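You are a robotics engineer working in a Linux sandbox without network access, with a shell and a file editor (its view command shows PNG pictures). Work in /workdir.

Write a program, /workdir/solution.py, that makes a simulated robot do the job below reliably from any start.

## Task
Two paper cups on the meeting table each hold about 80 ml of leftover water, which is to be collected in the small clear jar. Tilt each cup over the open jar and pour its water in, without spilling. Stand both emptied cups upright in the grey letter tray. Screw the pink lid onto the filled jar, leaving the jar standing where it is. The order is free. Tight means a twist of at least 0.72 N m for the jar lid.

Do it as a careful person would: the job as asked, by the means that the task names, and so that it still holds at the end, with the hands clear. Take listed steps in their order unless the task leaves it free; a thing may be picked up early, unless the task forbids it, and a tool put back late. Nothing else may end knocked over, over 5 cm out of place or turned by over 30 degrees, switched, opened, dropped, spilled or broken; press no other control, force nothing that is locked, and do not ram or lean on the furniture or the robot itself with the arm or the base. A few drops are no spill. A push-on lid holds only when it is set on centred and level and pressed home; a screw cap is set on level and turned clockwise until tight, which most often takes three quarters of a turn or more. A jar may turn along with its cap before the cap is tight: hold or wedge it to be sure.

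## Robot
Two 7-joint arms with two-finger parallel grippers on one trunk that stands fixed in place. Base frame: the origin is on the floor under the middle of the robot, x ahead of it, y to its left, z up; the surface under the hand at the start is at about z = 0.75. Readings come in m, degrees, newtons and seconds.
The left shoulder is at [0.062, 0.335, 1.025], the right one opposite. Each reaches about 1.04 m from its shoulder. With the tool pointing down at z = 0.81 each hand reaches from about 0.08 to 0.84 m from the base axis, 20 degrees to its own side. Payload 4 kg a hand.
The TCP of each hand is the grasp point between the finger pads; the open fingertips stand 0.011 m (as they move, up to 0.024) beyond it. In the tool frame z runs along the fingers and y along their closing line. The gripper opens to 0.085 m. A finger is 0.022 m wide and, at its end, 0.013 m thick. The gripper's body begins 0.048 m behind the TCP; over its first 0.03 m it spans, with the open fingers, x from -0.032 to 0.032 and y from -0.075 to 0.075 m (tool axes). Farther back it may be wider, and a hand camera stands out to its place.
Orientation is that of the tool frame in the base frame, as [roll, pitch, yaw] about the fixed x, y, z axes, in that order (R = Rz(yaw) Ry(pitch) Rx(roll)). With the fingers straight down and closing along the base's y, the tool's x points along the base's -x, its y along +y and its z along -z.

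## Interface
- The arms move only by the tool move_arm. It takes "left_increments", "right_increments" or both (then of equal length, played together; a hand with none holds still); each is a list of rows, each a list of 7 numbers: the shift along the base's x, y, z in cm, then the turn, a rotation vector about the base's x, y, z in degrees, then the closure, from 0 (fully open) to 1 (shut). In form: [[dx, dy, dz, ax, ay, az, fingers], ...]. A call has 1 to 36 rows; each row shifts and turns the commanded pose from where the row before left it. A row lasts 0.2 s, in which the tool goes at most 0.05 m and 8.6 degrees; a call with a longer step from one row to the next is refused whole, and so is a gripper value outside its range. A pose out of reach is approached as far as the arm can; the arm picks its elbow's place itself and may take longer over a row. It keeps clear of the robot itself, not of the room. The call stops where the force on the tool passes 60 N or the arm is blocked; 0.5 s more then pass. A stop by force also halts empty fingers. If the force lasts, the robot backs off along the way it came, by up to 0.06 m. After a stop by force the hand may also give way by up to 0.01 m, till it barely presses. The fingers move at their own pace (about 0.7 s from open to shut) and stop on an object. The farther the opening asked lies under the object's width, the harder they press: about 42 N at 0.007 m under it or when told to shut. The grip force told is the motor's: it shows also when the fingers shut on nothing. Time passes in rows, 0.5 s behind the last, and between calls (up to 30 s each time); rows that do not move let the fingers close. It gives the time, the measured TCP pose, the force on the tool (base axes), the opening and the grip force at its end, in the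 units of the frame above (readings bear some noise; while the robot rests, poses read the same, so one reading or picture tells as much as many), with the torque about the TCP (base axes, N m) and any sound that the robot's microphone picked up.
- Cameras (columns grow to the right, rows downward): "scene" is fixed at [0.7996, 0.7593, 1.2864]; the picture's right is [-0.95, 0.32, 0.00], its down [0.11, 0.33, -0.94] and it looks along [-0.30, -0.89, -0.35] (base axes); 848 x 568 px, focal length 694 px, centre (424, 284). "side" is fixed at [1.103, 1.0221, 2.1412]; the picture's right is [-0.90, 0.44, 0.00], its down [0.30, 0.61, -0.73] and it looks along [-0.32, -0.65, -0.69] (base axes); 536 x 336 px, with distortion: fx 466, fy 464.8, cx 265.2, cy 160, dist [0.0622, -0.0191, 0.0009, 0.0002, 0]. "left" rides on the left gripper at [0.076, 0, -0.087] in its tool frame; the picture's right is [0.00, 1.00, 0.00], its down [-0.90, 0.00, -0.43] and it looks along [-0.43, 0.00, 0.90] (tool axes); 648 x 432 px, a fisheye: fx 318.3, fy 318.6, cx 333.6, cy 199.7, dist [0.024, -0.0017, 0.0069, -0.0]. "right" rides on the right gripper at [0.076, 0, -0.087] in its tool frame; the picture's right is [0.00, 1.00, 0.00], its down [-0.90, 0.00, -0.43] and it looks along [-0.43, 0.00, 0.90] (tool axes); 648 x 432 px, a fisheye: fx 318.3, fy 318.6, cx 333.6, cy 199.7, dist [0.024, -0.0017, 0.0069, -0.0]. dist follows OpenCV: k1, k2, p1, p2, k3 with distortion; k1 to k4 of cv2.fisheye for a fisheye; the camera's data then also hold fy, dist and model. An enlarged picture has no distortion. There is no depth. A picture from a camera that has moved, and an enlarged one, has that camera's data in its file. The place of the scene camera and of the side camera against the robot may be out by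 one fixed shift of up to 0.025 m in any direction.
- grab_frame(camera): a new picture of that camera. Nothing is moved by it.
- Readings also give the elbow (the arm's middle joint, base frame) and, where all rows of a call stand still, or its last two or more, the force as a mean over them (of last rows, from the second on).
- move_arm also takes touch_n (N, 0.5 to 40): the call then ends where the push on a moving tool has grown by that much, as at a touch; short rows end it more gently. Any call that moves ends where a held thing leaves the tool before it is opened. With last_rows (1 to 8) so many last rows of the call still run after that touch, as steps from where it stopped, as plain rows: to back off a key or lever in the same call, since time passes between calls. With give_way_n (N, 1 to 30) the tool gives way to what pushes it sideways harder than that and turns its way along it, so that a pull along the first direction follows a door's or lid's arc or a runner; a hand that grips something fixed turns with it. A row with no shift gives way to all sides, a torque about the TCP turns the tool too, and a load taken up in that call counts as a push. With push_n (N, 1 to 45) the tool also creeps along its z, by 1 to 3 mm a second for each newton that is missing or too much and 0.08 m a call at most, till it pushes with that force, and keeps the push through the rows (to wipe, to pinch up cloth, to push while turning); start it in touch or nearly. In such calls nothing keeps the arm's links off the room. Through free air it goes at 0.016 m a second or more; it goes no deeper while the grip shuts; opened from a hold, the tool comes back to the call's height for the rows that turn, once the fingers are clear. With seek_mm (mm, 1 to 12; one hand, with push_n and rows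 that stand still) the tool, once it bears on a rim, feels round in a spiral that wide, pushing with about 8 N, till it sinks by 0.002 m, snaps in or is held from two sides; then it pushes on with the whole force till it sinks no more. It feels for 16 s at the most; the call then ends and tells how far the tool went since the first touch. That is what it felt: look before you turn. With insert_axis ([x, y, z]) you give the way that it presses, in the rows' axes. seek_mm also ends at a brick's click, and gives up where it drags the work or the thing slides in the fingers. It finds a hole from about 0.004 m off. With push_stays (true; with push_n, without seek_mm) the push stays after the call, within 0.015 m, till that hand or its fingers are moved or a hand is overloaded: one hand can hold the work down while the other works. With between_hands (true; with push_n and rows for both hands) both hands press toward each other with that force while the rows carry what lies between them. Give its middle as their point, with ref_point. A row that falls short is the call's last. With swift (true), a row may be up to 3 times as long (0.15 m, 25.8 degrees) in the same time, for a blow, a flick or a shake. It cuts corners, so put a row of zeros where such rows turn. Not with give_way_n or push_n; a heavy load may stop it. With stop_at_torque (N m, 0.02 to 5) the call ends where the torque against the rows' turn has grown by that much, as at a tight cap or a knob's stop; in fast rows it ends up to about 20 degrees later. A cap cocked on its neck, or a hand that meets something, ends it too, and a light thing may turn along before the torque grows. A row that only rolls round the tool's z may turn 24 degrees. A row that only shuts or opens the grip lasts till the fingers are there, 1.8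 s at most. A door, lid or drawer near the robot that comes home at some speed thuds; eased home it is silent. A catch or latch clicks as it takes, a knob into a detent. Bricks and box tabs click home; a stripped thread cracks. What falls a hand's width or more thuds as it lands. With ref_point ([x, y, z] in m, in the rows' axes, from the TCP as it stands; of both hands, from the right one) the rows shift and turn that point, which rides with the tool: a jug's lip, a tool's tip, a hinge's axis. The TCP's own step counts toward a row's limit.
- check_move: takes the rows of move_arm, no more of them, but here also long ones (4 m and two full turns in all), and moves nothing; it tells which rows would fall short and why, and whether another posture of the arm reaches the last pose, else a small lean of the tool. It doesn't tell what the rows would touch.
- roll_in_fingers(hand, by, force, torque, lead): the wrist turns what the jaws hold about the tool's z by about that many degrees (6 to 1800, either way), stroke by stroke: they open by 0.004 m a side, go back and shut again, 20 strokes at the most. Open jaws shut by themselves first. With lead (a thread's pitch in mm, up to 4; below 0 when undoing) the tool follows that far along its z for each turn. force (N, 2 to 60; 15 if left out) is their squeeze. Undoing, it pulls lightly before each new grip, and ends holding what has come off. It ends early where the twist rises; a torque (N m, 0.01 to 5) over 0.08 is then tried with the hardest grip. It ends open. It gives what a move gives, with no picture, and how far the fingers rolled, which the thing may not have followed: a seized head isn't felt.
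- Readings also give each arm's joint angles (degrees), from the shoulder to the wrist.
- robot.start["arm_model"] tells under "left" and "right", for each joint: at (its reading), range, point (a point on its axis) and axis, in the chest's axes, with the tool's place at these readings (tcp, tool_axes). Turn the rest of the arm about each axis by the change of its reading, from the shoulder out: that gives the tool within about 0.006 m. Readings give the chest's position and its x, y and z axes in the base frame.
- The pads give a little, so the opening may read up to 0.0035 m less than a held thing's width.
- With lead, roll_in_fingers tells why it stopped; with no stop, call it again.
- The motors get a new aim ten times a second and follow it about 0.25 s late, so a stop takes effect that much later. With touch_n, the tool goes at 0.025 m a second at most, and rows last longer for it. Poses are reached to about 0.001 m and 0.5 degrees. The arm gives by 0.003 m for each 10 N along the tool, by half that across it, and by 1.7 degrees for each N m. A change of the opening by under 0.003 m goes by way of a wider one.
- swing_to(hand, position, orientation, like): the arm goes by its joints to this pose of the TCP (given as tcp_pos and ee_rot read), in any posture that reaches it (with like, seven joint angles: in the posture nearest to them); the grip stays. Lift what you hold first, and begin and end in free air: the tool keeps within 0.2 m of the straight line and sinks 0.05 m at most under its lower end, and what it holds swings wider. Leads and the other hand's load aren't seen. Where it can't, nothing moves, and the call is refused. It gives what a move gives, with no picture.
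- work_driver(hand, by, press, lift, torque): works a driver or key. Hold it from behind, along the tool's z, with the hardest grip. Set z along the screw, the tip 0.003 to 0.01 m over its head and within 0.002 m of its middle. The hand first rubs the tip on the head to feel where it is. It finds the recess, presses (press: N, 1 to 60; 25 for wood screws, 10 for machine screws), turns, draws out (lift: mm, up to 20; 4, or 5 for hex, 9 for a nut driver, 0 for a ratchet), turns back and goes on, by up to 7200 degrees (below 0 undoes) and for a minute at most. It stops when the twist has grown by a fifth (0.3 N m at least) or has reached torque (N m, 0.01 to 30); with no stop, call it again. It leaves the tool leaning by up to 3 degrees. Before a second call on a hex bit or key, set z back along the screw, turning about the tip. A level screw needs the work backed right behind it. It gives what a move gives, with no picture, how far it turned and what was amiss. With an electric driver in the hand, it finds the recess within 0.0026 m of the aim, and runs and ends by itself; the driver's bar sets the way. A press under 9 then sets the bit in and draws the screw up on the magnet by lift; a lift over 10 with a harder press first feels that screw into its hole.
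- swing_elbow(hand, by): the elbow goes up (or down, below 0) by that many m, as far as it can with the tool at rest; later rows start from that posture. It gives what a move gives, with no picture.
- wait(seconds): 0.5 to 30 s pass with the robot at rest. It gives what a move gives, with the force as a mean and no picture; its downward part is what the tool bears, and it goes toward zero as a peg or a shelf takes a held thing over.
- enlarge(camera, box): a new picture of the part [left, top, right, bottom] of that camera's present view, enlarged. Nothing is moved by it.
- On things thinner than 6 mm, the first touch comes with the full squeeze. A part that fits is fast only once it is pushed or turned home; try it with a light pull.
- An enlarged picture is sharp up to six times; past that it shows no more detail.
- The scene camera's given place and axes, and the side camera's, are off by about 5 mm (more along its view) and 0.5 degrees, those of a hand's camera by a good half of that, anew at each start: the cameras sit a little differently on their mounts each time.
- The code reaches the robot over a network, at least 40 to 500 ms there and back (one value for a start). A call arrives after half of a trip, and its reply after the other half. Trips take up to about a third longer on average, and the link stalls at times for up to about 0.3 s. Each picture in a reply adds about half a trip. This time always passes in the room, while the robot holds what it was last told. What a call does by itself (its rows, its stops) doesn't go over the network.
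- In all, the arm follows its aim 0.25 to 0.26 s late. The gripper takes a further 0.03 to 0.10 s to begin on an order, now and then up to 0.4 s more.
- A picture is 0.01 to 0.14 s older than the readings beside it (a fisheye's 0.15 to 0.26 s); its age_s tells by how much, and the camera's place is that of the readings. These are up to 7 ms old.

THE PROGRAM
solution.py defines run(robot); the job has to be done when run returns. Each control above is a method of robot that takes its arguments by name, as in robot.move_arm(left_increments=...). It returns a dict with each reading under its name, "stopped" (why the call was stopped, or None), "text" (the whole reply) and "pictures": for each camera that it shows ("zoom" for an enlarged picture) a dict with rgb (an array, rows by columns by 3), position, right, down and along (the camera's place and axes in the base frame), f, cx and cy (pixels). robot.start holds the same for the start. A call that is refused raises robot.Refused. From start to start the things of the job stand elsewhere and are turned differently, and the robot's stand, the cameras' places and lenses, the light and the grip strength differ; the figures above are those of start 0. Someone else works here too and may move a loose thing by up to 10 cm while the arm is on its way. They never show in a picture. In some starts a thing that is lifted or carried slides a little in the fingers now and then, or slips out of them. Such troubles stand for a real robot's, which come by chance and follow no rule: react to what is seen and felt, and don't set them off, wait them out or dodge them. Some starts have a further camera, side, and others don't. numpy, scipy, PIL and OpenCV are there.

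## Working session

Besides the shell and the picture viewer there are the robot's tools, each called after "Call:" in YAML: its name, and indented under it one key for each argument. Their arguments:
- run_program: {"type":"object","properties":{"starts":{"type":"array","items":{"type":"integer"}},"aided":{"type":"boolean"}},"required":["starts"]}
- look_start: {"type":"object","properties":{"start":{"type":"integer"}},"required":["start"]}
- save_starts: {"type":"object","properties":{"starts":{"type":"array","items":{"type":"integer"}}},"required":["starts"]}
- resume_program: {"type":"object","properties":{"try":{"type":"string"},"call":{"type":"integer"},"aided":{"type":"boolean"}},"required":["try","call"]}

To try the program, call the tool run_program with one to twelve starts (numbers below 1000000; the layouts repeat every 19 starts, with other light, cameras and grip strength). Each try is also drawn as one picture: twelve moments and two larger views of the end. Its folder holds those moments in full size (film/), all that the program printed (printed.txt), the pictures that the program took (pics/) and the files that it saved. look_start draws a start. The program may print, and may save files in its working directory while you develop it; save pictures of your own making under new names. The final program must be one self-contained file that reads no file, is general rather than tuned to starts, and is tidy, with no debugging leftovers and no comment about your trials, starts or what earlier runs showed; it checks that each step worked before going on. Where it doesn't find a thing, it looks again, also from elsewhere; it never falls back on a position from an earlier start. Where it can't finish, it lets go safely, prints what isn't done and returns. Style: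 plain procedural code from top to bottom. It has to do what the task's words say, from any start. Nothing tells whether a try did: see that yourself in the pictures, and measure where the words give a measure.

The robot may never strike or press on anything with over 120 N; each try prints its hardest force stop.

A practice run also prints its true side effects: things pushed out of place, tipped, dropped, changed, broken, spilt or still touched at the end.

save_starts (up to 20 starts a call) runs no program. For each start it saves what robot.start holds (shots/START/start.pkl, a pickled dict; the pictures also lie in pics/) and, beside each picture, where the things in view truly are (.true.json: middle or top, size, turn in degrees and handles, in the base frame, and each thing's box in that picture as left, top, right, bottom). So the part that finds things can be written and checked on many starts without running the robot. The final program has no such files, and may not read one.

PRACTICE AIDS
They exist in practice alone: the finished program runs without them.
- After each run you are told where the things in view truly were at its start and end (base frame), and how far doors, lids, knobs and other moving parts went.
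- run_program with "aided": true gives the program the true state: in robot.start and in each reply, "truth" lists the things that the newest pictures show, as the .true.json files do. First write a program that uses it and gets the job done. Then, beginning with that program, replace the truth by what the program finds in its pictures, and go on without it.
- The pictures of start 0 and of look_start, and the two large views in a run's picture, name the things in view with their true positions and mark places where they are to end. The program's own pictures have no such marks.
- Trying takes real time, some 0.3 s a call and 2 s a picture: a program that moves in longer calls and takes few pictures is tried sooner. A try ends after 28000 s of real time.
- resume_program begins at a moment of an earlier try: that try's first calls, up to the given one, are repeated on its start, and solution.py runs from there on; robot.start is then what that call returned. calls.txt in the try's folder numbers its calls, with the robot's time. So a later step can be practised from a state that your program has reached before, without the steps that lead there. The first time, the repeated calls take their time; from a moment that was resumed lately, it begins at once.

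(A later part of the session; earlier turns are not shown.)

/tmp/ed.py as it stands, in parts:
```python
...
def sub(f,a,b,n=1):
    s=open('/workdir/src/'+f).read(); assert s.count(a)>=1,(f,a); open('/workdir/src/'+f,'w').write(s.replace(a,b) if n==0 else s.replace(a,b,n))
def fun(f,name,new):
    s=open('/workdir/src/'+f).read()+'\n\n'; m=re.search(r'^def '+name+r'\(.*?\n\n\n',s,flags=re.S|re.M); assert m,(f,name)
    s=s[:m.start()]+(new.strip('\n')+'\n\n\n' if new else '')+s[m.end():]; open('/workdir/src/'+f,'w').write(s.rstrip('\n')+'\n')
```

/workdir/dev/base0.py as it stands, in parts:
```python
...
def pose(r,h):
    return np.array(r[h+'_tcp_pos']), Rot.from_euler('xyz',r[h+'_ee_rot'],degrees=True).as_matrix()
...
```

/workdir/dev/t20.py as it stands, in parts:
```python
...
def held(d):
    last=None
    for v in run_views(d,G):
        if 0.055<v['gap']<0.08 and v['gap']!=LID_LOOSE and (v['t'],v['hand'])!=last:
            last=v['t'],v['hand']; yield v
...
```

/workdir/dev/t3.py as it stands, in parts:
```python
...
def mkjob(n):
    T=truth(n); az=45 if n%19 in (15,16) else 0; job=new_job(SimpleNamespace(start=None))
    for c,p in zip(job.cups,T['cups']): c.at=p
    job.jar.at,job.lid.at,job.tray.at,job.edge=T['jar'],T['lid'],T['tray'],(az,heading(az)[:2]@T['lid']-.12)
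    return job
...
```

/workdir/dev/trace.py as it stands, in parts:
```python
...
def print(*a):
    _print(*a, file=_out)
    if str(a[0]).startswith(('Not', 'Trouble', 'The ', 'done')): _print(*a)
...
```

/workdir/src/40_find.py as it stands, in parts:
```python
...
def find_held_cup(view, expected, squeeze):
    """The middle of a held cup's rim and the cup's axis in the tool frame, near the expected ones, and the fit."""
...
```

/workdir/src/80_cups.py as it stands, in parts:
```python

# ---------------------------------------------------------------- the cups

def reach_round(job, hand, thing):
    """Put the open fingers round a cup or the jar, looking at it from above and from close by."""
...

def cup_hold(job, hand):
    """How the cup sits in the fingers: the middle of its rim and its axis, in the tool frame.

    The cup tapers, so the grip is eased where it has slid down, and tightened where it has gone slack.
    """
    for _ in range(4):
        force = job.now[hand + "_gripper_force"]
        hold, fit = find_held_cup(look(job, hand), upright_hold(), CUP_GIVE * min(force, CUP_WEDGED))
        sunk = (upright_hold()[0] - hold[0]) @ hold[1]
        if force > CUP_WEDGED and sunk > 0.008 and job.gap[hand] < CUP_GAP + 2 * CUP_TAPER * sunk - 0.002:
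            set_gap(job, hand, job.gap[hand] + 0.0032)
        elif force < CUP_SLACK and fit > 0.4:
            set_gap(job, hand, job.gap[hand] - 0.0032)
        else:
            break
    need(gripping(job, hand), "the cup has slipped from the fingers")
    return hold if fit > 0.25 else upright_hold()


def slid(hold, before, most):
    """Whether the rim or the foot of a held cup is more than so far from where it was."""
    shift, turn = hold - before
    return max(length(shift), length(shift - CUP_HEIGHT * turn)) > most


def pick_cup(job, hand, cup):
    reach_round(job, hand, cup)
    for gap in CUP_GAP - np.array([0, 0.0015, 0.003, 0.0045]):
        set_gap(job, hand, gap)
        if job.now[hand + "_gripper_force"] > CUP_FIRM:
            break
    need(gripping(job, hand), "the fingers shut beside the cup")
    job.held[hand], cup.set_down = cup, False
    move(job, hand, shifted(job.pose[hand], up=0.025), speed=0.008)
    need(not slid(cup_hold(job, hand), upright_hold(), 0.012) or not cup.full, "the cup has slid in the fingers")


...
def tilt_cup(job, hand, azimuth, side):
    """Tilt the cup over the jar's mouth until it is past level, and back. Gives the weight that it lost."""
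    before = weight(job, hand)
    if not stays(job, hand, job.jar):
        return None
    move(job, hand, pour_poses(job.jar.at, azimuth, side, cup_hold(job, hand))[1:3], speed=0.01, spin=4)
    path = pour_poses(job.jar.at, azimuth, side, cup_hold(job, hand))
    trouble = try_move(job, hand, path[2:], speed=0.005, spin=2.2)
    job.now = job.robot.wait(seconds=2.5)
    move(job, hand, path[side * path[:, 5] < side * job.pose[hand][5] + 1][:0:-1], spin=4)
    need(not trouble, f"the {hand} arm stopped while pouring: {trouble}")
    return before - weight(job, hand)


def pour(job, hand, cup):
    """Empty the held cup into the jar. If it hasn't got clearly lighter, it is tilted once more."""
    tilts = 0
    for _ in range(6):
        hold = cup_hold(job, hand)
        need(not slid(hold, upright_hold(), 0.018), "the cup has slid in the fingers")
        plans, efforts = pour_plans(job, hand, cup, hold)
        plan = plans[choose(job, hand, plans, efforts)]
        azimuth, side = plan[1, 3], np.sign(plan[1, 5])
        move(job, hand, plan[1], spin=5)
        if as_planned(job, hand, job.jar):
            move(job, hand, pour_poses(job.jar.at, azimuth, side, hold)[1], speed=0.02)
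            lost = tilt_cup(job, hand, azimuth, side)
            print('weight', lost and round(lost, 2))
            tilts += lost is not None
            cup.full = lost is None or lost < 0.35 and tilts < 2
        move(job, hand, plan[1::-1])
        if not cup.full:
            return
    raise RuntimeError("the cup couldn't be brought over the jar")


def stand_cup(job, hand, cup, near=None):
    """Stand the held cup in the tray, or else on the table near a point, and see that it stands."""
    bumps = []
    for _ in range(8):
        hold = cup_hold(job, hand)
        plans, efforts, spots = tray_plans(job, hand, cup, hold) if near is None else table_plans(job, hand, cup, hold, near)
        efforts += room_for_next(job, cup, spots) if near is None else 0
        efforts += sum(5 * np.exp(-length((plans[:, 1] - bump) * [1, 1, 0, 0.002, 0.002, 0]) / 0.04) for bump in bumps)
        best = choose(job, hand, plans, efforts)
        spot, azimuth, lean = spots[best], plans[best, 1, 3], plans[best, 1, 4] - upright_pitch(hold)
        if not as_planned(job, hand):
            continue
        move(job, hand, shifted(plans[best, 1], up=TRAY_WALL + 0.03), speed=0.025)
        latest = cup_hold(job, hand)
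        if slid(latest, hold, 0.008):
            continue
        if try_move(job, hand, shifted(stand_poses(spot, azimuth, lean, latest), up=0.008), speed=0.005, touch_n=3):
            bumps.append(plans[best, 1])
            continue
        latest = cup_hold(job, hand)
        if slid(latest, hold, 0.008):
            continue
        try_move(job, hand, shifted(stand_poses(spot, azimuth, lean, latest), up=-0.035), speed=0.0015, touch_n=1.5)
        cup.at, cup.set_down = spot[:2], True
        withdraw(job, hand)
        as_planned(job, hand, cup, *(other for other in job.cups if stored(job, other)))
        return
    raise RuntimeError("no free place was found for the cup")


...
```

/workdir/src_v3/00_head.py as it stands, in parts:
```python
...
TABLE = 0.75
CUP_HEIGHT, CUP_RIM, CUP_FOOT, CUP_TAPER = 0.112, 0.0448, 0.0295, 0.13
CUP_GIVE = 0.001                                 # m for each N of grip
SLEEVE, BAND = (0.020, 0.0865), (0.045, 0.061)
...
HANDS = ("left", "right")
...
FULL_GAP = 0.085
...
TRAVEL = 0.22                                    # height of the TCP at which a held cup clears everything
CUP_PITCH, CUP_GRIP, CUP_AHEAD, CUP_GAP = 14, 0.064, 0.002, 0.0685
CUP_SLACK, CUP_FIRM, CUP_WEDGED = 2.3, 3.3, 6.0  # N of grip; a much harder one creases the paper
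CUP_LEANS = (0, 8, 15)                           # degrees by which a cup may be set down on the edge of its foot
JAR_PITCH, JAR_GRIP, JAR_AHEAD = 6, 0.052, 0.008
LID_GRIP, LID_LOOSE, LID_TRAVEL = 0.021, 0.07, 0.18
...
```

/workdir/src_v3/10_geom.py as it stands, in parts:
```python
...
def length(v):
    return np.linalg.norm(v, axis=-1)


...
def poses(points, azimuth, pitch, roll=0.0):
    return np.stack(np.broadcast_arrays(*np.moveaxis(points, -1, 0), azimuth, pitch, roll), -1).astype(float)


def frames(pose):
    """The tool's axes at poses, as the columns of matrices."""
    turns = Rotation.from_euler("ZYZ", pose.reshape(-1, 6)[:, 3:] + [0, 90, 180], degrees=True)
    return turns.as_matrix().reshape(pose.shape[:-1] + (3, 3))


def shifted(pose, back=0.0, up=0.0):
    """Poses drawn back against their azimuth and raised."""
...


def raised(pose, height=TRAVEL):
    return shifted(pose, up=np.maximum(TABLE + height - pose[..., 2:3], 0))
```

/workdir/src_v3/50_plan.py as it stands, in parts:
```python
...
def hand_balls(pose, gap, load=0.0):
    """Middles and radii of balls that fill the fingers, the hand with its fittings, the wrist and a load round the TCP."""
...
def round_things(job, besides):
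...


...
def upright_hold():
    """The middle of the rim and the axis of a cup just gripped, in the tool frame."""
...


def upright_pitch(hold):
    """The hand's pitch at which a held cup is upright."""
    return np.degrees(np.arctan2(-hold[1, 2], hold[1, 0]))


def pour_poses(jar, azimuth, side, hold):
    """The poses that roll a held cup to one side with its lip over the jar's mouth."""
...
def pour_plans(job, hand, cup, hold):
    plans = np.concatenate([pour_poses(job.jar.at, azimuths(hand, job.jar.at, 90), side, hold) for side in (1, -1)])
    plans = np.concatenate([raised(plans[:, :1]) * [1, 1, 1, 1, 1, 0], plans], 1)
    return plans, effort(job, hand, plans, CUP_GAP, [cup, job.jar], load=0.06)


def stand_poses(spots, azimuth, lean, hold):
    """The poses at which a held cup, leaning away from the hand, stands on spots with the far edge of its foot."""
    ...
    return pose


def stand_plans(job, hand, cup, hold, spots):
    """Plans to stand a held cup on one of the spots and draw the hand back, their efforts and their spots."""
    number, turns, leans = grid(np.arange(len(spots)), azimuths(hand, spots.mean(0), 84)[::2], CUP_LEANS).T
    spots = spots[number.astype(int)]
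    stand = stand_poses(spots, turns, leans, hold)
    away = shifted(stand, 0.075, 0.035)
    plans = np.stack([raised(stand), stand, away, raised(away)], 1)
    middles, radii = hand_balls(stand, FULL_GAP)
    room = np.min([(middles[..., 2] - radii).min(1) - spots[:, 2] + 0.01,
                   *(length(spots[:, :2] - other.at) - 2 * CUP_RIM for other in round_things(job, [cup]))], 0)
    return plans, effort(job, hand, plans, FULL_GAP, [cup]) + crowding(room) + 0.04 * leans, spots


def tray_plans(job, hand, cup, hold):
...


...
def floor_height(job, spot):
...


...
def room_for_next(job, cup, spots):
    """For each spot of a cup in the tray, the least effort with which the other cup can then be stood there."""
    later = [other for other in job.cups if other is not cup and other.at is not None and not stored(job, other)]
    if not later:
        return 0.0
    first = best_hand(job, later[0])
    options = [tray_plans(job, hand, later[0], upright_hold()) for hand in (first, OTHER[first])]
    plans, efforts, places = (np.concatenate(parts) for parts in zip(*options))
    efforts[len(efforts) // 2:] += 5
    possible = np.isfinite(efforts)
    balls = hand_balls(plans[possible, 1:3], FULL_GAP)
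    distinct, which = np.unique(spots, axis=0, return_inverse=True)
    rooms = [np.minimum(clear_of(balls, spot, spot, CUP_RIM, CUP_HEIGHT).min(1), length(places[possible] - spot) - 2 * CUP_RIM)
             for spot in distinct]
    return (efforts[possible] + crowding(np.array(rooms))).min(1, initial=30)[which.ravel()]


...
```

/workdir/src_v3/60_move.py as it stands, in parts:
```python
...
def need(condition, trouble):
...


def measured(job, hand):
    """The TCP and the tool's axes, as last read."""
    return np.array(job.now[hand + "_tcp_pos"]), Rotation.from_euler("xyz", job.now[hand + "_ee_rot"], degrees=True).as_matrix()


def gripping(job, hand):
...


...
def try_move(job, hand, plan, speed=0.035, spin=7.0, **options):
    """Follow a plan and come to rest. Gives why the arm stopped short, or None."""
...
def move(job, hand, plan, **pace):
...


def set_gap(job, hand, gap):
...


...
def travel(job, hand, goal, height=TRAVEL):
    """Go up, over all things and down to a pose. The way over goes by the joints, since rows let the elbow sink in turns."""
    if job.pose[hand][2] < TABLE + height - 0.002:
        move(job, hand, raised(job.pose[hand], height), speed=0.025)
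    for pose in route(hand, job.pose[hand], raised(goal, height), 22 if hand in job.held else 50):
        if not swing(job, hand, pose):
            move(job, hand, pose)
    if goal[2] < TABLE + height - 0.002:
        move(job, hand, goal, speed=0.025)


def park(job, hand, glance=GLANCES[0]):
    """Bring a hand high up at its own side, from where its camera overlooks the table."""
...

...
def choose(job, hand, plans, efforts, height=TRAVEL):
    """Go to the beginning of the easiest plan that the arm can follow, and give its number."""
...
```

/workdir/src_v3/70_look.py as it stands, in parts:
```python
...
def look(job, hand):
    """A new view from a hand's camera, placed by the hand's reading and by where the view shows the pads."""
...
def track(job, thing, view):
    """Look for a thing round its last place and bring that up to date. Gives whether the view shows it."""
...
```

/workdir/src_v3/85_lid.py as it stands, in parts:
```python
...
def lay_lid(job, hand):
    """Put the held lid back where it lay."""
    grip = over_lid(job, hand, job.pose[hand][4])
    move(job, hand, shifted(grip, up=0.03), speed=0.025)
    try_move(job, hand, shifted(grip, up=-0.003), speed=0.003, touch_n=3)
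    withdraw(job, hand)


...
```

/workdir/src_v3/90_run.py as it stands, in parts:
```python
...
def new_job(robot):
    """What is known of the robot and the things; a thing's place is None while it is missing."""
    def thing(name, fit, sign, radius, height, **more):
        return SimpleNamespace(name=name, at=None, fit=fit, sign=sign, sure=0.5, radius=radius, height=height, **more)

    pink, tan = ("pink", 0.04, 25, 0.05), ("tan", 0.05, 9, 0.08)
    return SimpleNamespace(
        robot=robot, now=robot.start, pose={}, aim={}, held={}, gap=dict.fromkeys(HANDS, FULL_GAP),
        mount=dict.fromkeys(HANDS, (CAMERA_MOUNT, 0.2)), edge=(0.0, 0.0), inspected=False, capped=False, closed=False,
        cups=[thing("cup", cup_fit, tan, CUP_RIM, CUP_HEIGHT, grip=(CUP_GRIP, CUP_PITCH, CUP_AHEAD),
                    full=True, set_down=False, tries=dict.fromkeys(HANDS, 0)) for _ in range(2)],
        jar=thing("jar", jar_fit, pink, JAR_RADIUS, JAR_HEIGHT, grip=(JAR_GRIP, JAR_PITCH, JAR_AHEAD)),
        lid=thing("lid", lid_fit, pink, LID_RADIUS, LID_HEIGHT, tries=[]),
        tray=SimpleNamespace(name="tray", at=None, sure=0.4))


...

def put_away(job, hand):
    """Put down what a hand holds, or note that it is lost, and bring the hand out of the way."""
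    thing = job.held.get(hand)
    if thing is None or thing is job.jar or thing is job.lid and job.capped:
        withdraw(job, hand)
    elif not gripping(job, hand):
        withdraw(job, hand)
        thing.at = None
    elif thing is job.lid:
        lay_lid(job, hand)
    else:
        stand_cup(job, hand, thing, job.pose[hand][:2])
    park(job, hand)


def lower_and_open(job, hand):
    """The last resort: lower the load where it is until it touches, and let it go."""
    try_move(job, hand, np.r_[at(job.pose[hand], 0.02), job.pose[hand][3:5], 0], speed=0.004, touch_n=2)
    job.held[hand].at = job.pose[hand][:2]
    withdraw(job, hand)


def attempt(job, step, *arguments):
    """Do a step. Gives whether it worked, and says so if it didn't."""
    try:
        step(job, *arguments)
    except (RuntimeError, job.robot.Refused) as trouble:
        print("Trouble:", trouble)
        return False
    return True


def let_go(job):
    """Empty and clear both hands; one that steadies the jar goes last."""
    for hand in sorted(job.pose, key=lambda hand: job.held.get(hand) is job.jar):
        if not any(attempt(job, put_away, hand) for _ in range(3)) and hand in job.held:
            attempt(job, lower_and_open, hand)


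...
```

View /workdir/v/a.png

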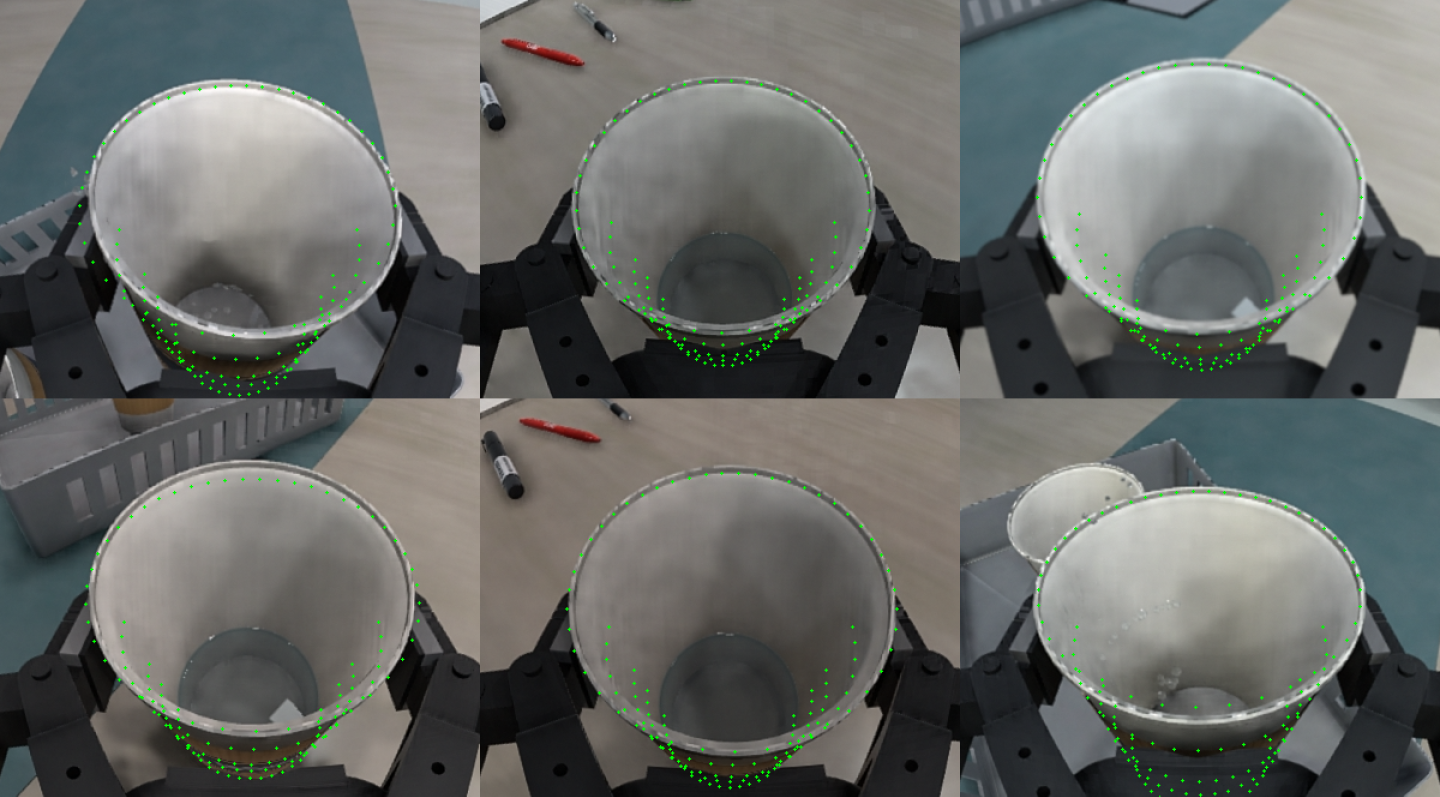

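```bash
cd /workdir && python - <<'E'
import sys; sys.path[:0]=['dev']
from ed import *
sub('00_head.py','''CUP_SLACK, CUP_FIRM, CUP_WEDGED = 2.3, 3.3, 6.0  # N of grip; a much harder one creases the paper
''','''CUP_SLACK, CUP_FIRM = 2.3, 3.3                   # N of grip; a much harder one creases the paper
CUP_FREE = 0.068                                 # height of the TCP up to which the open fingers are free of a cup
''')
sub('00_head.py','''CUP_GIVE = 0.001                                 # m for each N of grip''','''CUP_GIVE, CUP_SQUEEZE = 0.001, 0.006             # how far the rim yields to each N of grip, and at most''')
sub('10_geom.py','''def raised(pose, height=TRAVEL):
    return shifted(pose, up=np.maximum(TABLE + height - pose[..., 2:3], 0))
''','''def raised(pose, height=TRAVEL):
    return shifted(pose, up=np.maximum(TABLE + height - pose[..., 2:3], 0))


def lowered(pose, height):
    return shifted(pose, up=np.minimum(TABLE + height - pose[..., 2:3], 0))


def unrolled(pose):
    return pose * [1, 1, 1, 1, 1, 0]
''')
sub('50_plan.py','raised(plans[:, :1]) * [1, 1, 1, 1, 1, 0]','unrolled(raised(plans[:, :1]))')
sub('50_plan.py','''    away = shifted(stand, 0.075, 0.035)
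    plans = np.stack([raised(stand), stand, away, raised(away)], 1)
''','''    free = lowered(stand, spots[:, 2:] - TABLE + CUP_FREE)
    away = shifted(free, 0.075, 0.035)
    plans = np.stack([raised(stand), stand, free, away, raised(away)], 1)
''')
sub('50_plan.py','hand_balls(plans[possible, 1:3], FULL_GAP)','hand_balls(plans[possible, 2:4], FULL_GAP)')
sub('60_move.py','''        move(job, hand, raised(job.pose[hand], height), speed=0.025)
    for pose''','''        top = raised(job.pose[hand], height)
        move(job, hand, [top, unrolled(top)], speed=0.025)
    for pose''')
fun('60_move.py','withdraw','')
sub('80_cups.py','''# ---------------------------------------------------------------- the cups

''','''# ---------------------------------------------------------------- taking and leaving things

''')
fun('80_cups.py','cup_hold','''def leave(job, hand, thing):
    """Draw the open fingers back from a standing thing. They go down first, since a cup's rim would hang on them."""
    low = lowered(job.pose[hand], floor_height(job, thing.at) + CUP_FREE)
    for sink in (0.0, 0.012):
        if job.pose[hand][2] > low[2] - sink + 0.002:
            try_move(job, hand, shifted(low, up=-sink), speed=0.004, touch_n=5)
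        move(job, hand, shifted(job.pose[hand], 0.075, 0.035), speed=0.008)
        if thing is job.jar or track(job, thing, look(job, hand)):
            return


def withdraw(job, hand):
    """Open the fingers, draw them back from a cup or jar that stands between them, and go up."""
    steep = job.pose[hand][4] > 60
    job.held.pop(hand, None)
    set_gap(job, hand, LID_LOOSE if steep else FULL_GAP)
    if not steep and job.pose[hand][2] < TABLE + CUP_HEIGHT + 0.03:
        for thing in round_things(job, [job.lid]):
            if length(thing.at - job.pose[hand][:2]) < 0.05:
                leave(job, hand, thing)
    move(job, hand, raised(job.pose[hand], LID_TRAVEL if steep else TRAVEL), speed=0.02)
    if steep:
        set_gap(job, hand, FULL_GAP)


def set_down(job, hand, lowest):
    """Lower what a hand holds toward a pose until it touches, and let it go."""
    thing = job.held[hand]
    try_move(job, hand, lowest, speed=0.0015, touch_n=1.5)
    thing.at, thing.set_down = job.pose[hand][:2], True
    withdraw(job, hand)


# ---------------------------------------------------------------- the cups

def cup_hold(job, hand):
    """How the cup sits in the fingers: the middle of its rim and its axis, in the tool frame.

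    The cup tapers, so the grip goes slack where it has ridden up, and is then tightened.
    """
    for _ in range(4):
        force = job.now[hand + "_gripper_force"]
        hold, fit = find_held_cup(look(job, hand), upright_hold(), min(CUP_GIVE * force, CUP_SQUEEZE))
        if force > CUP_SLACK or fit < 0.4:
            break
        set_gap(job, hand, job.gap[hand] - 0.0032)
    need(gripping(job, hand), "the cup has slipped from the fingers")
    return hold if fit > 0.25 else upright_hold()
''')
fun('80_cups.py','pick_cup','''def pour_hold(job, hand):
    """How the cup sits in the fingers, which for pouring must be well away from its lip."""
    hold = cup_hold(job, hand)
    need(not slid(hold, upright_hold(), 0.018), "the cup has slid in the fingers")
    return hold


def pick_cup(job, hand, cup):
    """Grip a cup lightly and lift it a little. If it slides in the fingers, it is set down and gripped anew."""
    for _ in range(4):
        reach_round(job, hand, cup)
        grip = job.pose[hand]
        for gap in CUP_GAP - np.array([0, 0.0015, 0.003, 0.0045]):
            set_gap(job, hand, gap)
            if job.now[hand + "_gripper_force"] > CUP_FIRM:
                break
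        need(gripping(job, hand), "the fingers shut beside the cup")
        job.held[hand], cup.set_down = cup, False
        if not try_move(job, hand, shifted(grip, up=0.025), speed=0.008) and attempt(job, pour_hold, hand):
            return
        set_down(job, hand, shifted(grip, up=-0.02))
    raise RuntimeError("the cup keeps sliding in the fingers")
''')
sub('80_cups.py','''side, cup_hold(job, hand))[1:3], speed=0.01, spin=4)
    path = pour_poses(job.jar.at, azimuth, side, cup_hold(job, hand))''','''side, pour_hold(job, hand))[1:3], speed=0.01, spin=4)
    path = pour_poses(job.jar.at, azimuth, side, pour_hold(job, hand))''')
sub('80_cups.py','''        hold = cup_hold(job, hand)
        need(not slid(hold, upright_hold(), 0.018), "the cup has slid in the fingers")
        plans, efforts = pour_plans(job, hand, cup, hold)
        plan = plans[choose(job, hand, plans, efforts)]
        azimuth, side = plan[1, 3], np.sign(plan[1, 5])
''','''        plans, efforts = pour_plans(job, hand, cup, pour_hold(job, hand))
        plan = plans[choose(job, hand, plans, efforts)]
        azimuth, side, hold = plan[1, 3], np.sign(plan[1, 5]), pour_hold(job, hand)
''')
sub('80_cups.py','''        try_move(job, hand, shifted(stand_poses(spot, azimuth, lean, latest), up=-0.035), speed=0.0015, touch_n=1.5)
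        cup.at, cup.set_down = spot[:2], True
        withdraw(job, hand)
''','''        set_down(job, hand, shifted(stand_poses(spot, azimuth, lean, latest), up=-0.035))
''')
sub('85_lid.py','''    try_move(job, hand, shifted(grip, up=-0.003), speed=0.003, touch_n=3)
    withdraw(job, hand)
''','''    set_down(job, hand, shifted(grip, up=-0.003))
''')
fun('90_run.py','put_away','''def put_away(job, hand):
    """Put down what a hand holds, or note that it is lost, and bring the hand out of the way."""
    thing = job.held.get(hand)
    if thing is None or thing is job.jar or thing is job.lid and job.capped:
        withdraw(job, hand)
    elif thing is job.lid and gripping(job, hand):
        lay_lid(job, hand)
    elif thing is not job.lid and attempt(job, cup_hold, hand):
        stand_cup(job, hand, thing, job.pose[hand][:2])
    else:
        thing.at = job.pose[hand][:2]
        withdraw(job, hand)
        thing.at = None
    park(job, hand)
''')
fun('90_run.py','lower_and_open','')
sub('90_run.py','''            attempt(job, lower_and_open, hand)''','''            attempt(job, set_down, hand, unrolled(lowered(job.pose[hand], 0.02)))''')
sub('90_run.py','''    """Empty and clear both hands; one that steadies the jar goes last."""''','''    """Empty and clear both hands; one that steadies the jar goes last. At worst a load is set down where it is."""''')
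fun('90_run.py','attempt','')
sub('60_move.py','''def measured(job, hand):''','''def attempt(job, step, *arguments):
    """Do a step. Gives whether it worked, and says so if it didn't."""
    try:
        step(job, *arguments)
    except (RuntimeError, job.robot.Refused) as trouble:
        print("Trouble:", trouble)
        return False
    return True


def measured(job, hand):''')
E
./build.sh; cat dev/t3.py | head -30
```

```text
1357 solution.py
import sys,time; sys.path[:0]=['dev','.']
from data import *; G=lib(); globals().update(G)
np.set_printoptions(suppress=True,linewidth=200,precision=2)
def mkjob(n):
    T=truth(n); az=45 if n%19 in (15,16) else 0; job=new_job(SimpleNamespace(start=None))
    for c,p in zip(job.cups,T['cups']): c.at=p
    job.jar.at,job.lid.at,job.tray.at,job.edge=T['jar'],T['lid'],T['tray'],(az,heading(az)[:2]@T['lid']-.12)
    return job
if __name__=='__main__':
  for n in range(19):
    job=mkjob(n); s=f'{n}'
    for c in job.cups: c.at=None
    h,p=best_for_lid(job)
    P,E=grip_plans(job,OTHER[h],job.jar); print(n,h,p,'pick %.1f hold %.1f'%(lid_plans(job,h,p)[1].min(),E.min()),'az',P[E.argmin(),0,3].round(),'stroke',6*len(stroke(job,h,p,P[E.argmin(),-1])))
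```

```bash
cd /workdir && python - <<'E'
import sys; sys.path[:0]=['dev']
from ed import *
fun('80_cups.py','withdraw','''def withdraw(job, hand):
    """Open the fingers, draw them back from a cup or jar that stands between them, and go up."""
    pose, steep = job.pose[hand], job.pose[hand][4] > 60
    job.held.pop(hand, None)
    set_gap(job, hand, LID_LOOSE if steep else FULL_GAP)
    if not steep and pose[2] < TABLE + CUP_HEIGHT + 0.015 and not pose[5]:
        for thing in round_things(job, [job.lid]):
            if length(thing.at - pose[:2]) < 0.05:
                leave(job, hand, thing)
    move(job, hand, raised(job.pose[hand], LID_TRAVEL if steep else TRAVEL), speed=0.02)
    if steep:
        set_gap(job, hand, FULL_GAP)
''')
fun('80_cups.py','set_down','''def set_down(job, hand, lowest):
    """Lower what a hand holds toward a pose until it touches, and let it go."""
    try_move(job, hand, lowest, speed=0.0015, touch_n=1.5)
    withdraw(job, hand)
''')
sub('80_cups.py','''        job.held[hand], cup.set_down = cup, False
        if not try_move(job, hand, shifted(grip, up=0.025), speed=0.008) and attempt(job, pour_hold, hand):
            return
''','''        job.held[hand], cup.placed = cup, False
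        try_move(job, hand, shifted(grip, up=0.025), speed=0.008)
        if gripping(job, hand) and not slid(cup_hold(job, hand), upright_hold(), 0.012):
            return
''')
sub('80_cups.py','''        set_down(job, hand, shifted(stand_poses''','''        cup.at, cup.placed = spot[:2], True
        set_down(job, hand, shifted(stand_poses''')
sub('50_plan.py','cup.set_down','cup.placed')
sub('90_run.py','set_down=False','placed=False')
sub('90_run.py','''            attempt(job, set_down, hand,''','''            job.held[hand].at = job.pose[hand][:2]
            attempt(job, set_down, hand,''')
E
./build.sh; cat > dev/t22.py <<'E'
import sys; sys.path[:0]=['dev','.']
from t3 import *
F0=frames(poses(np.zeros(3),0,CUP_PITCH))
def hold(up,lean=0,ahead=.002):
    a=np.array([np.sin(np.radians(lean)),0,np.cos(np.radians(lean))])
    return np.array([[ahead,0,0]+(CUP_HEIGHT-CUP_GRIP+up)*a,a])@F0
for n in range(19):
    job=mkjob(n); s=f'{n}'
    for H in (hold(0),hold(-.027),hold(.03,13,.012)):
        s+=' |'
        for h in HANDS:
            P,E,S=tray_plans(job,h,job.cups[0],H); s+=' %5.1f/%2.0f'%(E.min(),P[E.argmin(),1,4]-upright_pitch(H))
    print(s)
E
python dev/t22.py
```

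```text
1358 solution.py
0 |   1.9/15   0.8/ 8 |   1.9/ 8   0.7/ 8 |   inf/ 0   3.2/15
1 |   1.3/ 8   1.8/ 8 |   1.2/ 8   1.8/ 8 |   inf/ 0   inf/ 0
2 |   2.6/ 8   0.8/ 0 |   2.8/ 8   0.7/ 0 |   inf/ 0   2.5/15
3 |   0.6/ 0   0.8/ 0 |   0.5/ 0   0.6/ 0 |   2.2/15   2.3/15
4 |   3.2/ 8   1.6/15 |   3.6/ 8   1.6/ 8 |   inf/ 0   inf/ 0
5 |   4.5/ 8   1.7/ 8 |   4.7/ 8   1.9/ 8 |   inf/ 0   inf/ 0
6 |   4.0/ 8   0.5/ 0 |   4.0/ 8   0.4/ 0 |   inf/ 0   1.9/15
7 |   0.5/ 8   1.1/15 |   0.5/ 0   1.1/15 |   1.6/15   5.7/15
8 |   1.8/ 0   0.7/ 8 |   1.5/ 0   0.6/ 8 |   inf/ 0   2.6/15
9 |   1.5/ 8   0.5/ 0 |   1.4/ 0   0.3/ 0 |   3.3/15   1.8/15
10 |   1.2/ 8   0.4/ 0 |   1.1/ 0   0.3/ 0 |   3.0/15   1.4/15
11 |   1.8/ 8   4.0/ 8 |   1.7/ 8   4.2/ 8 |   inf/ 0   inf/ 0
12 |   0.9/ 8   1.0/ 8 |   0.8/ 0   1.0/ 8 |   3.2/15   3.4/15
13 |   1.7/ 8   0.6/ 8 |   1.7/ 8   0.5/ 8 |   inf/ 0   2.7/15
14 |   1.7/15   2.3/ 8 |   1.7/ 8   2.3/ 8 |   inf/ 0   inf/ 0
15 |   0.6/ 8   inf/ 0 |   0.6/ 8   inf/ 0 |   3.0/15   inf/ 0
16 |   0.9/ 8   inf/ 0 |   0.8/ 8   inf/ 0 |   3.2/15   inf/ 0
17 |   1.1/ 8   1.5/15 |   1.0/ 0   1.5/ 8 |   3.1/15   inf/ 0
18 |   0.6/ 8   0.5/ 8 |   0.5/ 0   0.5/ 8 |   2.9/15   2.9/15
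```

Call:
run_program:
  starts: [124,125,126,131,135,117,128,103,107,109,121,133]

```text
start 124: the program ran to its end; ended at 475 s after 207 calls; force stops 0; side effects: none; picture: runs/020_start124/film.png
truly, at the start (base frame, m): paper cup middle [0.619, 0.263, 0.806], turned 141.0 degrees; plastic jar middle [0.619, -0.099, 0.796], turned 0.0 degrees; letter tray top [0.855, -0.271, 0.754], turned -109.0 degrees; paper cup middle [0.558, -0.457, 0.806], turned 162.0 degrees; permanent marker middle [0.615, 0.563, 0.759], turned 77.0 degrees; marker cap middle [0.621, 0.617, 0.759], turned 77.0 degrees; ballpoint pen middle [0.693, 0.581, 0.755], turned -164.0 degrees; jar lid middle [0.42, -0.15, 0.757], turned -90.0 degrees; ballpoint pen middle [0.771, 0.595, 0.755], turned 169.0 degrees
truly, at the end (base frame, m): paper cup middle [0.926, -0.303, 0.81], turned 133.0 degrees; plastic jar middle [0.616, -0.099, 0.796], turned 1.0 degrees; letter tray top [0.855, -0.271, 0.754], turned -109.0 degrees; paper cup middle [0.772, -0.229, 0.81], turned -151.0 degrees
truly, parts that move: cable box lid turns from 0 (shut) to 105 (open) degrees: -0 at the start, -0 to -0 on the way, -0 at the end
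The job is done.
done 475.4

start 125: the program ran to its end; ended at 455 s after 195 calls; force stops 0; side effects: none; picture: runs/020_start125/film.png
truly, at the start (base frame, m): paper cup middle [0.675, 0.185, 0.806], turned 55.0 degrees; plastic jar middle [0.65, -0.176, 0.796], turned -91.0 degrees; letter tray top [1.034, 0.148, 0.754], turned 69.0 degrees; paper cup middle [0.787, -0.311, 0.806], turned 137.0 degrees; jar lid middle [0.62, -0.05, 0.757], turned -90.0 degrees
truly, at the end (base frame, m): paper cup middle [0.966, 0.228, 0.81], turned 83.0 degrees; plastic jar middle [0.65, -0.176, 0.796], turned -92.0 degrees; letter tray top [1.034, 0.148, 0.754], turned 69.0 degrees; paper cup middle [0.902, 0.126, 0.81], turned 129.0 degrees
truly, parts that move: cable box lid turns from 0 (shut) to 105 (open) degrees: -0 at the start, -0 to -0 on the way, -0 at the end
The job is done.
done 454.6

start 126: the program ran to its end; ended at 466 s after 191 calls; force stops 0; side effects: none; picture: runs/020_start126/film.png
truly, at the start (base frame, m): paper cup middle [0.747, 0.293, 0.806], turned 41.0 degrees; plastic jar middle [0.674, 0.0, 0.796], turned -156.0 degrees; letter tray top [0.985, -0.072, 0.754], turned -107.0 degrees; paper cup middle [0.774, -0.319, 0.806], turned -36.0 degrees; jar lid middle [0.57, -0.1, 0.757], turned -90.0 degrees
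truly, at the end (base frame, m): paper cup middle [1.022, -0.09, 0.81], turned 3.0 degrees; plastic jar middle [0.672, 0.003, 0.796], turned -171.0 degrees; letter tray top [0.985, -0.072, 0.754], turned -107.0 degrees; paper cup middle [0.921, -0.019, 0.81], turned -60.0 degrees
truly, parts that move: cable box lid turns from 0 (shut) to 105 (open) degrees: -0 at the start, -0 to -0 on the way, -0 at the end
The job is done.
done 465.9

start 131: the program ran to its end; ended at 414 s after 197 calls; force stops 0; side effects: none; picture: runs/020_start131/film.png
truly, at the start (base frame, m): paper cup middle [0.35, 0.214, 0.806], turned -73.0 degrees; plastic jar middle [0.522, -0.273, 0.796], turned -8.0 degrees; letter tray top [0.976, -0.093, 0.754], turned -145.0 degrees; paper cup middle [0.468, -0.391, 0.806], turned -110.0 degrees; jar lid middle [0.42, -0.15, 0.757], turned -90.0 degrees
truly, at the end (base frame, m): paper cup middle [1.001, -0.161, 0.81], turned 170.0 degrees; plastic jar middle [0.521, -0.272, 0.796], turned -7.0 degrees; letter tray top [0.969, -0.097, 0.754], turned -146.0 degrees; paper cup middle [0.941, -0.03, 0.81], turned -115.0 degrees; jar lid middle [0.521, -0.272, 0.839], turned 134.0 degrees
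truly, parts that move: cable box lid turns from 0 (shut) to 105 (open) degrees: -0 at the start, -0 to -0 on the way, -0 at the end
The job is done.
done 413.8

start 135: the program ran to its end; ended at 543 s after 250 calls; force stops 0; side effects: none; picture: runs/020_start135/film.png
truly, at the start (base frame, m): paper cup middle [0.601, 0.062, 0.806], turned 145.0 degrees; plastic jar middle [0.416, -0.281, 0.796], turned -103.0 degrees; letter tray top [0.961, -0.074, 0.754], turned -35.0 degrees; paper cup middle [0.575, -0.418, 0.806], turned -75.0 degrees; jar lid middle [0.42, -0.15, 0.757], turned -90.0 degrees
truly, at the end (base frame, m): paper cup middle [0.868, -0.125, 0.81], turned 174.0 degrees; plastic jar middle [0.415, -0.279, 0.796], turned -107.0 degrees; letter tray top [0.961, -0.074, 0.754], turned -35.0 degrees; paper cup middle [0.978, -0.035, 0.81], turned -95.0 degrees; jar lid middle [0.415, -0.279, 0.839], turned 124.0 degrees
truly, parts that move: cable box lid turns from 0 (shut) to 105 (open) degrees: -0 at the start, -0 to -0 on the way, -0 at the end
Trouble: the cup has slid in the fingers
The job is done.
done 542.8

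start 117: the program ran to its end; ended at 481 s after 203 calls; force stops 0; side effects: none; picture: runs/020_start117/film.png
truly, at the start (base frame, m): paper cup middle [0.534, 0.296, 0.806], turned -99.0 degrees; plastic jar middle [0.383, -0.262, 0.796], turned -107.0 degrees; letter tray top [0.972, -0.045, 0.754], turned -103.0 degrees; paper cup middle [0.577, -0.435, 0.806], turned -71.0 degrees; jar lid middle [0.42, -0.15, 0.757], turned -90.0 degrees
truly, at the end (base frame, m): paper cup middle [0.885, -0.014, 0.81], turned -124.0 degrees; plastic jar middle [0.384, -0.258, 0.796], turned -114.0 degrees; letter tray top [0.972, -0.045, 0.754], turned -103.0 degrees; paper cup middle [0.987, -0.079, 0.81], turned -25.0 degrees; jar lid middle [0.384, -0.258, 0.839], turned 123.0 degrees
truly, parts that move: cable box lid turns from 0 (shut) to 105 (open) degrees: -0 at the start, -0 to -0 on the way, -0 at the end
The job is done.
done 480.8

start 128: the program ran to its end; ended at 481 s after 199 calls; force stops 0; side effects: none; picture: runs/020_start128/film.png
truly, at the start (base frame, m): paper cup middle [0.684, 0.421, 0.806], turned 45.0 degrees; plastic jar middle [0.782, -0.081, 0.796], turned -163.0 degrees; letter tray top [0.972, 0.029, 0.754], turned -179.0 degrees; paper cup middle [0.615, -0.402, 0.806], turned -34.0 degrees; jar lid middle [0.62, -0.05, 0.757], turned -90.0 degrees
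truly, at the end (base frame, m): paper cup middle [0.985, -0.004, 0.81], turned -20.0 degrees; plastic jar middle [0.781, -0.08, 0.796], turned -172.0 degrees; letter tray top [0.972, 0.029, 0.754], turned -179.0 degrees; paper cup middle [1.024, 0.132, 0.81], turned 17.0 degrees
truly, parts that move: cable box lid turns from 0 (shut) to 105 (open) degrees: -0 at the start, -0 to -0 on the way, -0 at the end; side chair seat turns from 0 (shut) to 360 (open) degrees: -0 at the start, -0 to -0 on the way, -0 at the end
The job is done.
done 480.9

start 103: the program ran to its end; ended at 475 s after 196 calls; force stops 0; side effects: none; picture: runs/020_start103/film.png
truly, at the start (base frame, m): paper cup middle [0.604, 0.142, 0.806], turned -137.0 degrees; plastic jar middle [0.466, -0.259, 0.796], turned -58.0 degrees; letter tray top [0.907, -0.326, 0.754], turned -146.0 degrees; paper cup middle [0.411, -0.474, 0.806], turned -165.0 degrees; jar lid middle [0.37, -0.2, 0.757], turned -90.0 degrees
truly, at the end (base frame, m): paper cup middle [0.979, -0.369, 0.81], turned -139.0 degrees; plastic jar middle [0.466, -0.255, 0.796], turned -72.0 degrees; letter tray top [0.907, -0.326, 0.754], turned -146.0 degrees; paper cup middle [0.848, -0.252, 0.81], turned -149.0 degrees; jar lid middle [0.466, -0.255, 0.839], turned 142.0 degrees
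truly, parts that move: cable box lid turns from 0 (shut) to 105 (open) degrees: -0 at the start, -0 to -0 on the way, -0 at the end; white pen button slides from 0 (shut) to 5 (open) mm: -0 at the start, -0 to -0 on the way, -0 at the end
The job is done.
done 474.4

start 107: the program ran to its end; ended at 470 s after 188 calls; force stops 0; side effects: none; picture: runs/020_start107/film.png
truly, at the start (base frame, m): paper cup middle [0.747, 0.293, 0.806], turned 41.0 degrees; plastic jar middle [0.674, 0.0, 0.796], turned -156.0 degrees; letter tray top [0.985, -0.072, 0.754], turned -107.0 degrees; paper cup middle [0.774, -0.319, 0.806], turned -36.0 degrees; jar lid middle [0.57, -0.1, 0.757], turned -90.0 degrees
truly, at the end (base frame, m): paper cup middle [1.021, -0.093, 0.81], turned 2.0 degrees; plastic jar middle [0.674, 0.002, 0.796], turned -156.0 degrees; letter tray top [0.985, -0.072, 0.754], turned -107.0 degrees; paper cup middle [0.923, -0.021, 0.81], turned -50.0 degrees
truly, parts that move: cable box lid turns from 0 (shut) to 105 (open) degrees: -0 at the start, -0 to -0 on the way, -0 at the end
The job is done.
done 470.3

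start 109: the program ran to its end; ended at 515 s after 200 calls; force stops 0; side effects: none; picture: runs/020_start109/film.png
truly, at the start (base frame, m): paper cup middle [0.684, 0.421, 0.806], turned 45.0 degrees; plastic jar middle [0.782, -0.081, 0.796], turned -163.0 degrees; letter tray top [0.972, 0.029, 0.754], turned -179.0 degrees; paper cup middle [0.615, -0.402, 0.806], turned -34.0 degrees; jar lid middle [0.62, -0.05, 0.757], turned -90.0 degrees
truly, at the end (base frame, m): paper cup middle [1.024, 0.13, 0.81], turned -7.0 degrees; plastic jar middle [0.778, -0.081, 0.796], turned -172.0 degrees; letter tray top [0.972, 0.029, 0.754], turned -179.0 degrees; paper cup middle [0.975, -0.016, 0.81], turned 7.0 degrees
truly, parts that move: cable box lid turns from 0 (shut) to 105 (open) degrees: -0 at the start, -0 to -0 on the way, -0 at the end; side chair seat turns from 0 (shut) to 360 (open) degrees: -0 at the start, -0 to -0 on the way, -0 at the end
The job is done.
done 514.9

start 121: the program ran to its end; ended at 412 s after 189 calls; force stops 0; side effects: none; picture: runs/020_start121/film.png
truly, at the start (base frame, m): paper cup middle [0.546, 0.25, 0.806], turned 20.0 degrees; plastic jar middle [0.524, -0.166, 0.796], turned -159.0 degrees; letter tray top [0.821, 0.094, 0.754], turned -147.0 degrees; paper cup middle [0.506, -0.325, 0.806], turned 51.0 degrees; jar lid middle [0.42, -0.15, 0.757], turned -90.0 degrees
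truly, at the end (base frame, m): paper cup middle [0.804, 0.176, 0.81], turned 26.0 degrees; plastic jar middle [0.523, -0.165, 0.796], turned -160.0 degrees; letter tray top [0.821, 0.094, 0.754], turned -147.0 degrees; paper cup middle [0.892, 0.047, 0.81], turned 59.0 degrees
truly, parts that move: cable box lid turns from 0 (shut) to 105 (open) degrees: -0 at the start, -0 to -0 on the way, -0 at the end; white pen button slides from 0 (shut) to 5 (open) mm: -0 at the start, -0 to -0 on the way, -0 at the end
The job is done.
done 412.2

start 133: the program ran to its end; ended at 431 s after 198 calls; force stops 0; side effects: none; picture: runs/020_start133/film.png
truly, at the start (base frame, m): paper cup middle [0.311, 0.008, 0.806], turned 15.0 degrees; plastic jar middle [0.496, 0.013, 0.796], turned 171.0 degrees; letter tray top [0.865, -0.218, 0.754], turned 168.0 degrees; paper cup middle [0.407, -0.276, 0.806], turned -12.0 degrees; jar lid middle [0.32, -0.15, 0.757], turned -90.0 degrees
truly, at the end (base frame, m): paper cup middle [0.894, -0.14, 0.81], turned 95.0 degrees; plastic jar middle [0.496, 0.011, 0.796], turned 160.0 degrees; letter tray top [0.865, -0.218, 0.754], turned 168.0 degrees; paper cup middle [0.885, -0.274, 0.81], turned -80.0 degrees
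truly, parts that move: cable box lid turns from 0 (shut) to 105 (open) degrees: -0 at the start, -0 to -0 on the way, -0 at the end
The job is done.
done 430.6
```

```bash
cd /workdir && python dev/summ.py runs/020_start1* | cut -c1-200; grep -v '^turned\|^search' runs/020_start131/trace.txt | cut -c1-150 | sed -n 10,42p
```

```text
020_start103 elbow 1.0803 q3567 [ 83. 145. 103. 151.] w 0.88 0.76 ahead 2..4 up -2..2 lean 12..13 fit 0.55 F 3.8..5.5 lid ['[ -2.2  -0.2 -22.2]'] seek [('282', '1.2')]
020_start107 elbow 1.0422 q3567 [ 73. 145. 104. 118.] w 0.6 0.51 ahead 2..3 up -1..0 lean 13..13 fit 0.64 F 3.5..5.7 lid ['[ -1.   -0.2 -24.1]'] seek [('266', '1.13')]
020_start109 elbow 1.0332 q3567 [ 67. 154. 104. 113.] w 1.12 0.67 ahead 1..11 up -6..0 lean 8..13 fit 0.42 F 3.8..5.7 lid ['[ -1.1  -0.3 -22.1]'] seek [('280', '1.07')]
020_start117 elbow 1.0019 q3567 [ 91. 145. 104. 151.] w 0.75 0.73 ahead -0..6 up -3..-2 lean 11..14 fit 0.46 F 3.7..5.0 lid ['[  0.   -0.3 -24.5]']  [('276', '1.17')]
020_start121 elbow 1.1385 q3567 [ 70. 144. 104. 149.] w 0.8 0.74 ahead 1..3 up -2..-1 lean 13..13 fit 0.55 F 3.2..4.7 lid ['[ -1.2  -0.5 -22.9]']  [('267', '1.16')]
020_start124 elbow 1.0652 q3567 [ 62. 145. 103. 150.] w 0.59 0.68 ahead 2..5 up -26..-1 lean 12..13 fit 0.42 F 4.4..9.9 lid ['[ -2.4  -0.5 -23.1]'] seek [('267', '1.24')]
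      swing refused it found no way there; nothing moved [ 0.94 -0.3   0.97] [ -8.  58.  -0.  57. 102. -33. -85.]
020_start125 elbow 1.0855 q3567 [ 57. 145. 104. 152.] w 0.74 0.85 ahead 1..5 up -3..1 lean 12..14 fit 0.57 F 3.2..5.7 lid ['[ -1.7  -0.9 -24. ]'] seek [('267', '1.15')]
      swing refused it found no way there; nothing moved [0.91 0.13 0.97] [ 30.  69.  -0.  33.   9.  17. -10.]
020_start126 elbow 1.034 q3567 [ 77. 145. 110. 150.] w 0.69 0.73 ahead 2..8 up -2..-0 lean 9..13 fit 0.58 F 3.7..7.0 lid ['[ -0.2   0.  -22.8]']  [('282', '1.17')]
020_start128 elbow 1.0361 q3567 [ 68. 154. 103. 105.] w 0.71 0.59 ahead 2..6 up -3..-1 lean 9..13 fit 0.63 F 3.8..4.9 lid ['[ -0.6  -0.  -23.5]'] seek [('279', '1.2')]
020_start131 elbow 1.0766 q3567 [ 76. 148. 103. 150.] w 0.93 0.8 ahead 1..8 up -5..12 lean 7..13 fit 0.54 F 2.7..5.1 lid ['[ -1.4  -0.5 -22.3]']  [('282', '1.2')]
      swing refused it found no way there; nothing moved [ 1.02 -0.16  0.97] [ 13.  70.  -0.  31.  33.  18. -36.]
020_start133 elbow 1.0931 q3567 [ 68. 155. 104. 148.] w 0.98 0.85 ahead 0..4 up -4..4 lean 11..13 fit 0.56 F 2.7..6.0 lid ['[ -0.    0.9 -20.5]'] seek [('282', '1.26')]
020_start135 elbow 1.0909 q3567 [ 84. 145. 104. 150.] w 0.77 0.72 ahead 0..11 up -18..1 lean 9..13 fit 0.50 F 4.4..7.4 lid ['[ -0.5  -0.6 -13.1]'] seek [('271', '1.14')]
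      Trouble: the cup has slid in the fingers
104.1 as_planned True [('jar', array([ 0.5231, -0.2747]))]
109.7 hold left [ 3.1  0.1 -4.8] lean 9.8 fit 0.54 grip 0.0698 4.6
112.5 hold left [ 2.9 -0.  -4.3] lean 9.9 fit 0.59 grip 0.0698 5.0
weight 0.93
133.2 hold left [ 3.  -0.1 -4.2] lean 9.8 fit 0.65 grip 0.0698 5.1
157.7 plan left [  0.88   0.02   0.97 -37.    17.85   0.  ] effort 3.9 best 3.9
157.7 as_planned True []
160.6 hold left [ 3.2 -0.  -4.4] lean 9.8 fit 0.62 grip 0.0698 4.4
166.3 hold left [ 2.8  0.  -3.9] lean 10.2 fit 0.58 grip 0.0698 4.7
169.4 STOP left stopped in row 10 (left hand): the force on the tool changed by as much as was asked; the  [  0.945  -0.028   0.824 -36.839  17.927   
177.7 as_planned True [('cup', array([ 0.9461, -0.0261])), ('cup', array([ 0.9461, -0.0261]))]
194.3 plan right [  0.35   0.22   0.81 104.82  14.     0.  ] effort 0.8 best 0.8
194.3 as_planned True [('cup', array([0.3493, 0.2134]))]
204.7 hold right [ 1.4 -0.  -0.1] lean 12.5 fit 0.63 grip 0.0695 4.3
204.7 hold right [ 1.4 -0.1 -0.1] lean 12.5 fit 0.63 grip 0.0695 4.3
214.8 plan right [   0.56   -0.28    0.91   61.48   12.47 -111.91] effort 0.9 best 0.9
214.8 hold right [ 1.5 -0.4 -0.4] lean 12.7 fit 0.63 grip 0.0695 3.9
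218.2 as_planned True [('jar', array([ 0.5214, -0.2724]))]
224.4 hold right [ 1.2 -0.3  0.6] lean 12.6 fit 0.63 grip 0.0695 4.6
227.0 hold right [ 1.  -0.2  0.6] lean 12.8 fit 0.63 grip 0.0695 4.8
weight 0.8
247.9 hold right [ 4.  -0.9  7.3] lean 11.0 fit 0.68 grip 0.0695 3.3
swing refused it found no way there; nothing moved [ 1.02 -0.16  0.97] [ 13.  70.  -0.  31.  33.  18. -36.]
263.0 plan right [ 0.95 -0.16  0.97  2.97 25.97  0.  ] effort 3.2 best 3.2
263.0 as_planned True []
266.5 hold right [ 8.3 -0.4 11.4] lean 7.2 fit 0.73 grip 0.069 2.7
271.9 hold right [ 8.  -0.5 11.8] lean 7.4 fit 0.77 grip 0.069 3.0
275.1 STOP right stopped in row 10 (right hand): the force on the tool changed by as much as was asked; the [ 1.023 -0.158  0.811  2.9   22.256  0.   
282.4 as_planned True [('cup', array([ 1.0004, -0.1596])), ('cup', array([ 1.0004, -0.1596])), ('cup', array([ 0.9412, -0.0301]))]
303.1 plan right [ 0.42 -0.15  0.77 21.36 90.    0.  ] effort 0.1 best 0.1
303.1 as_planned True [('lid', array([ 0.4194, -0.1491]))]
311.6 lid hold [ -0.2  -0.3 -21. ] None
323.9 plan left [  0.52  -0.27   0.8  -76.97   6.     0.  ] effort 0.6 best 0.6
```

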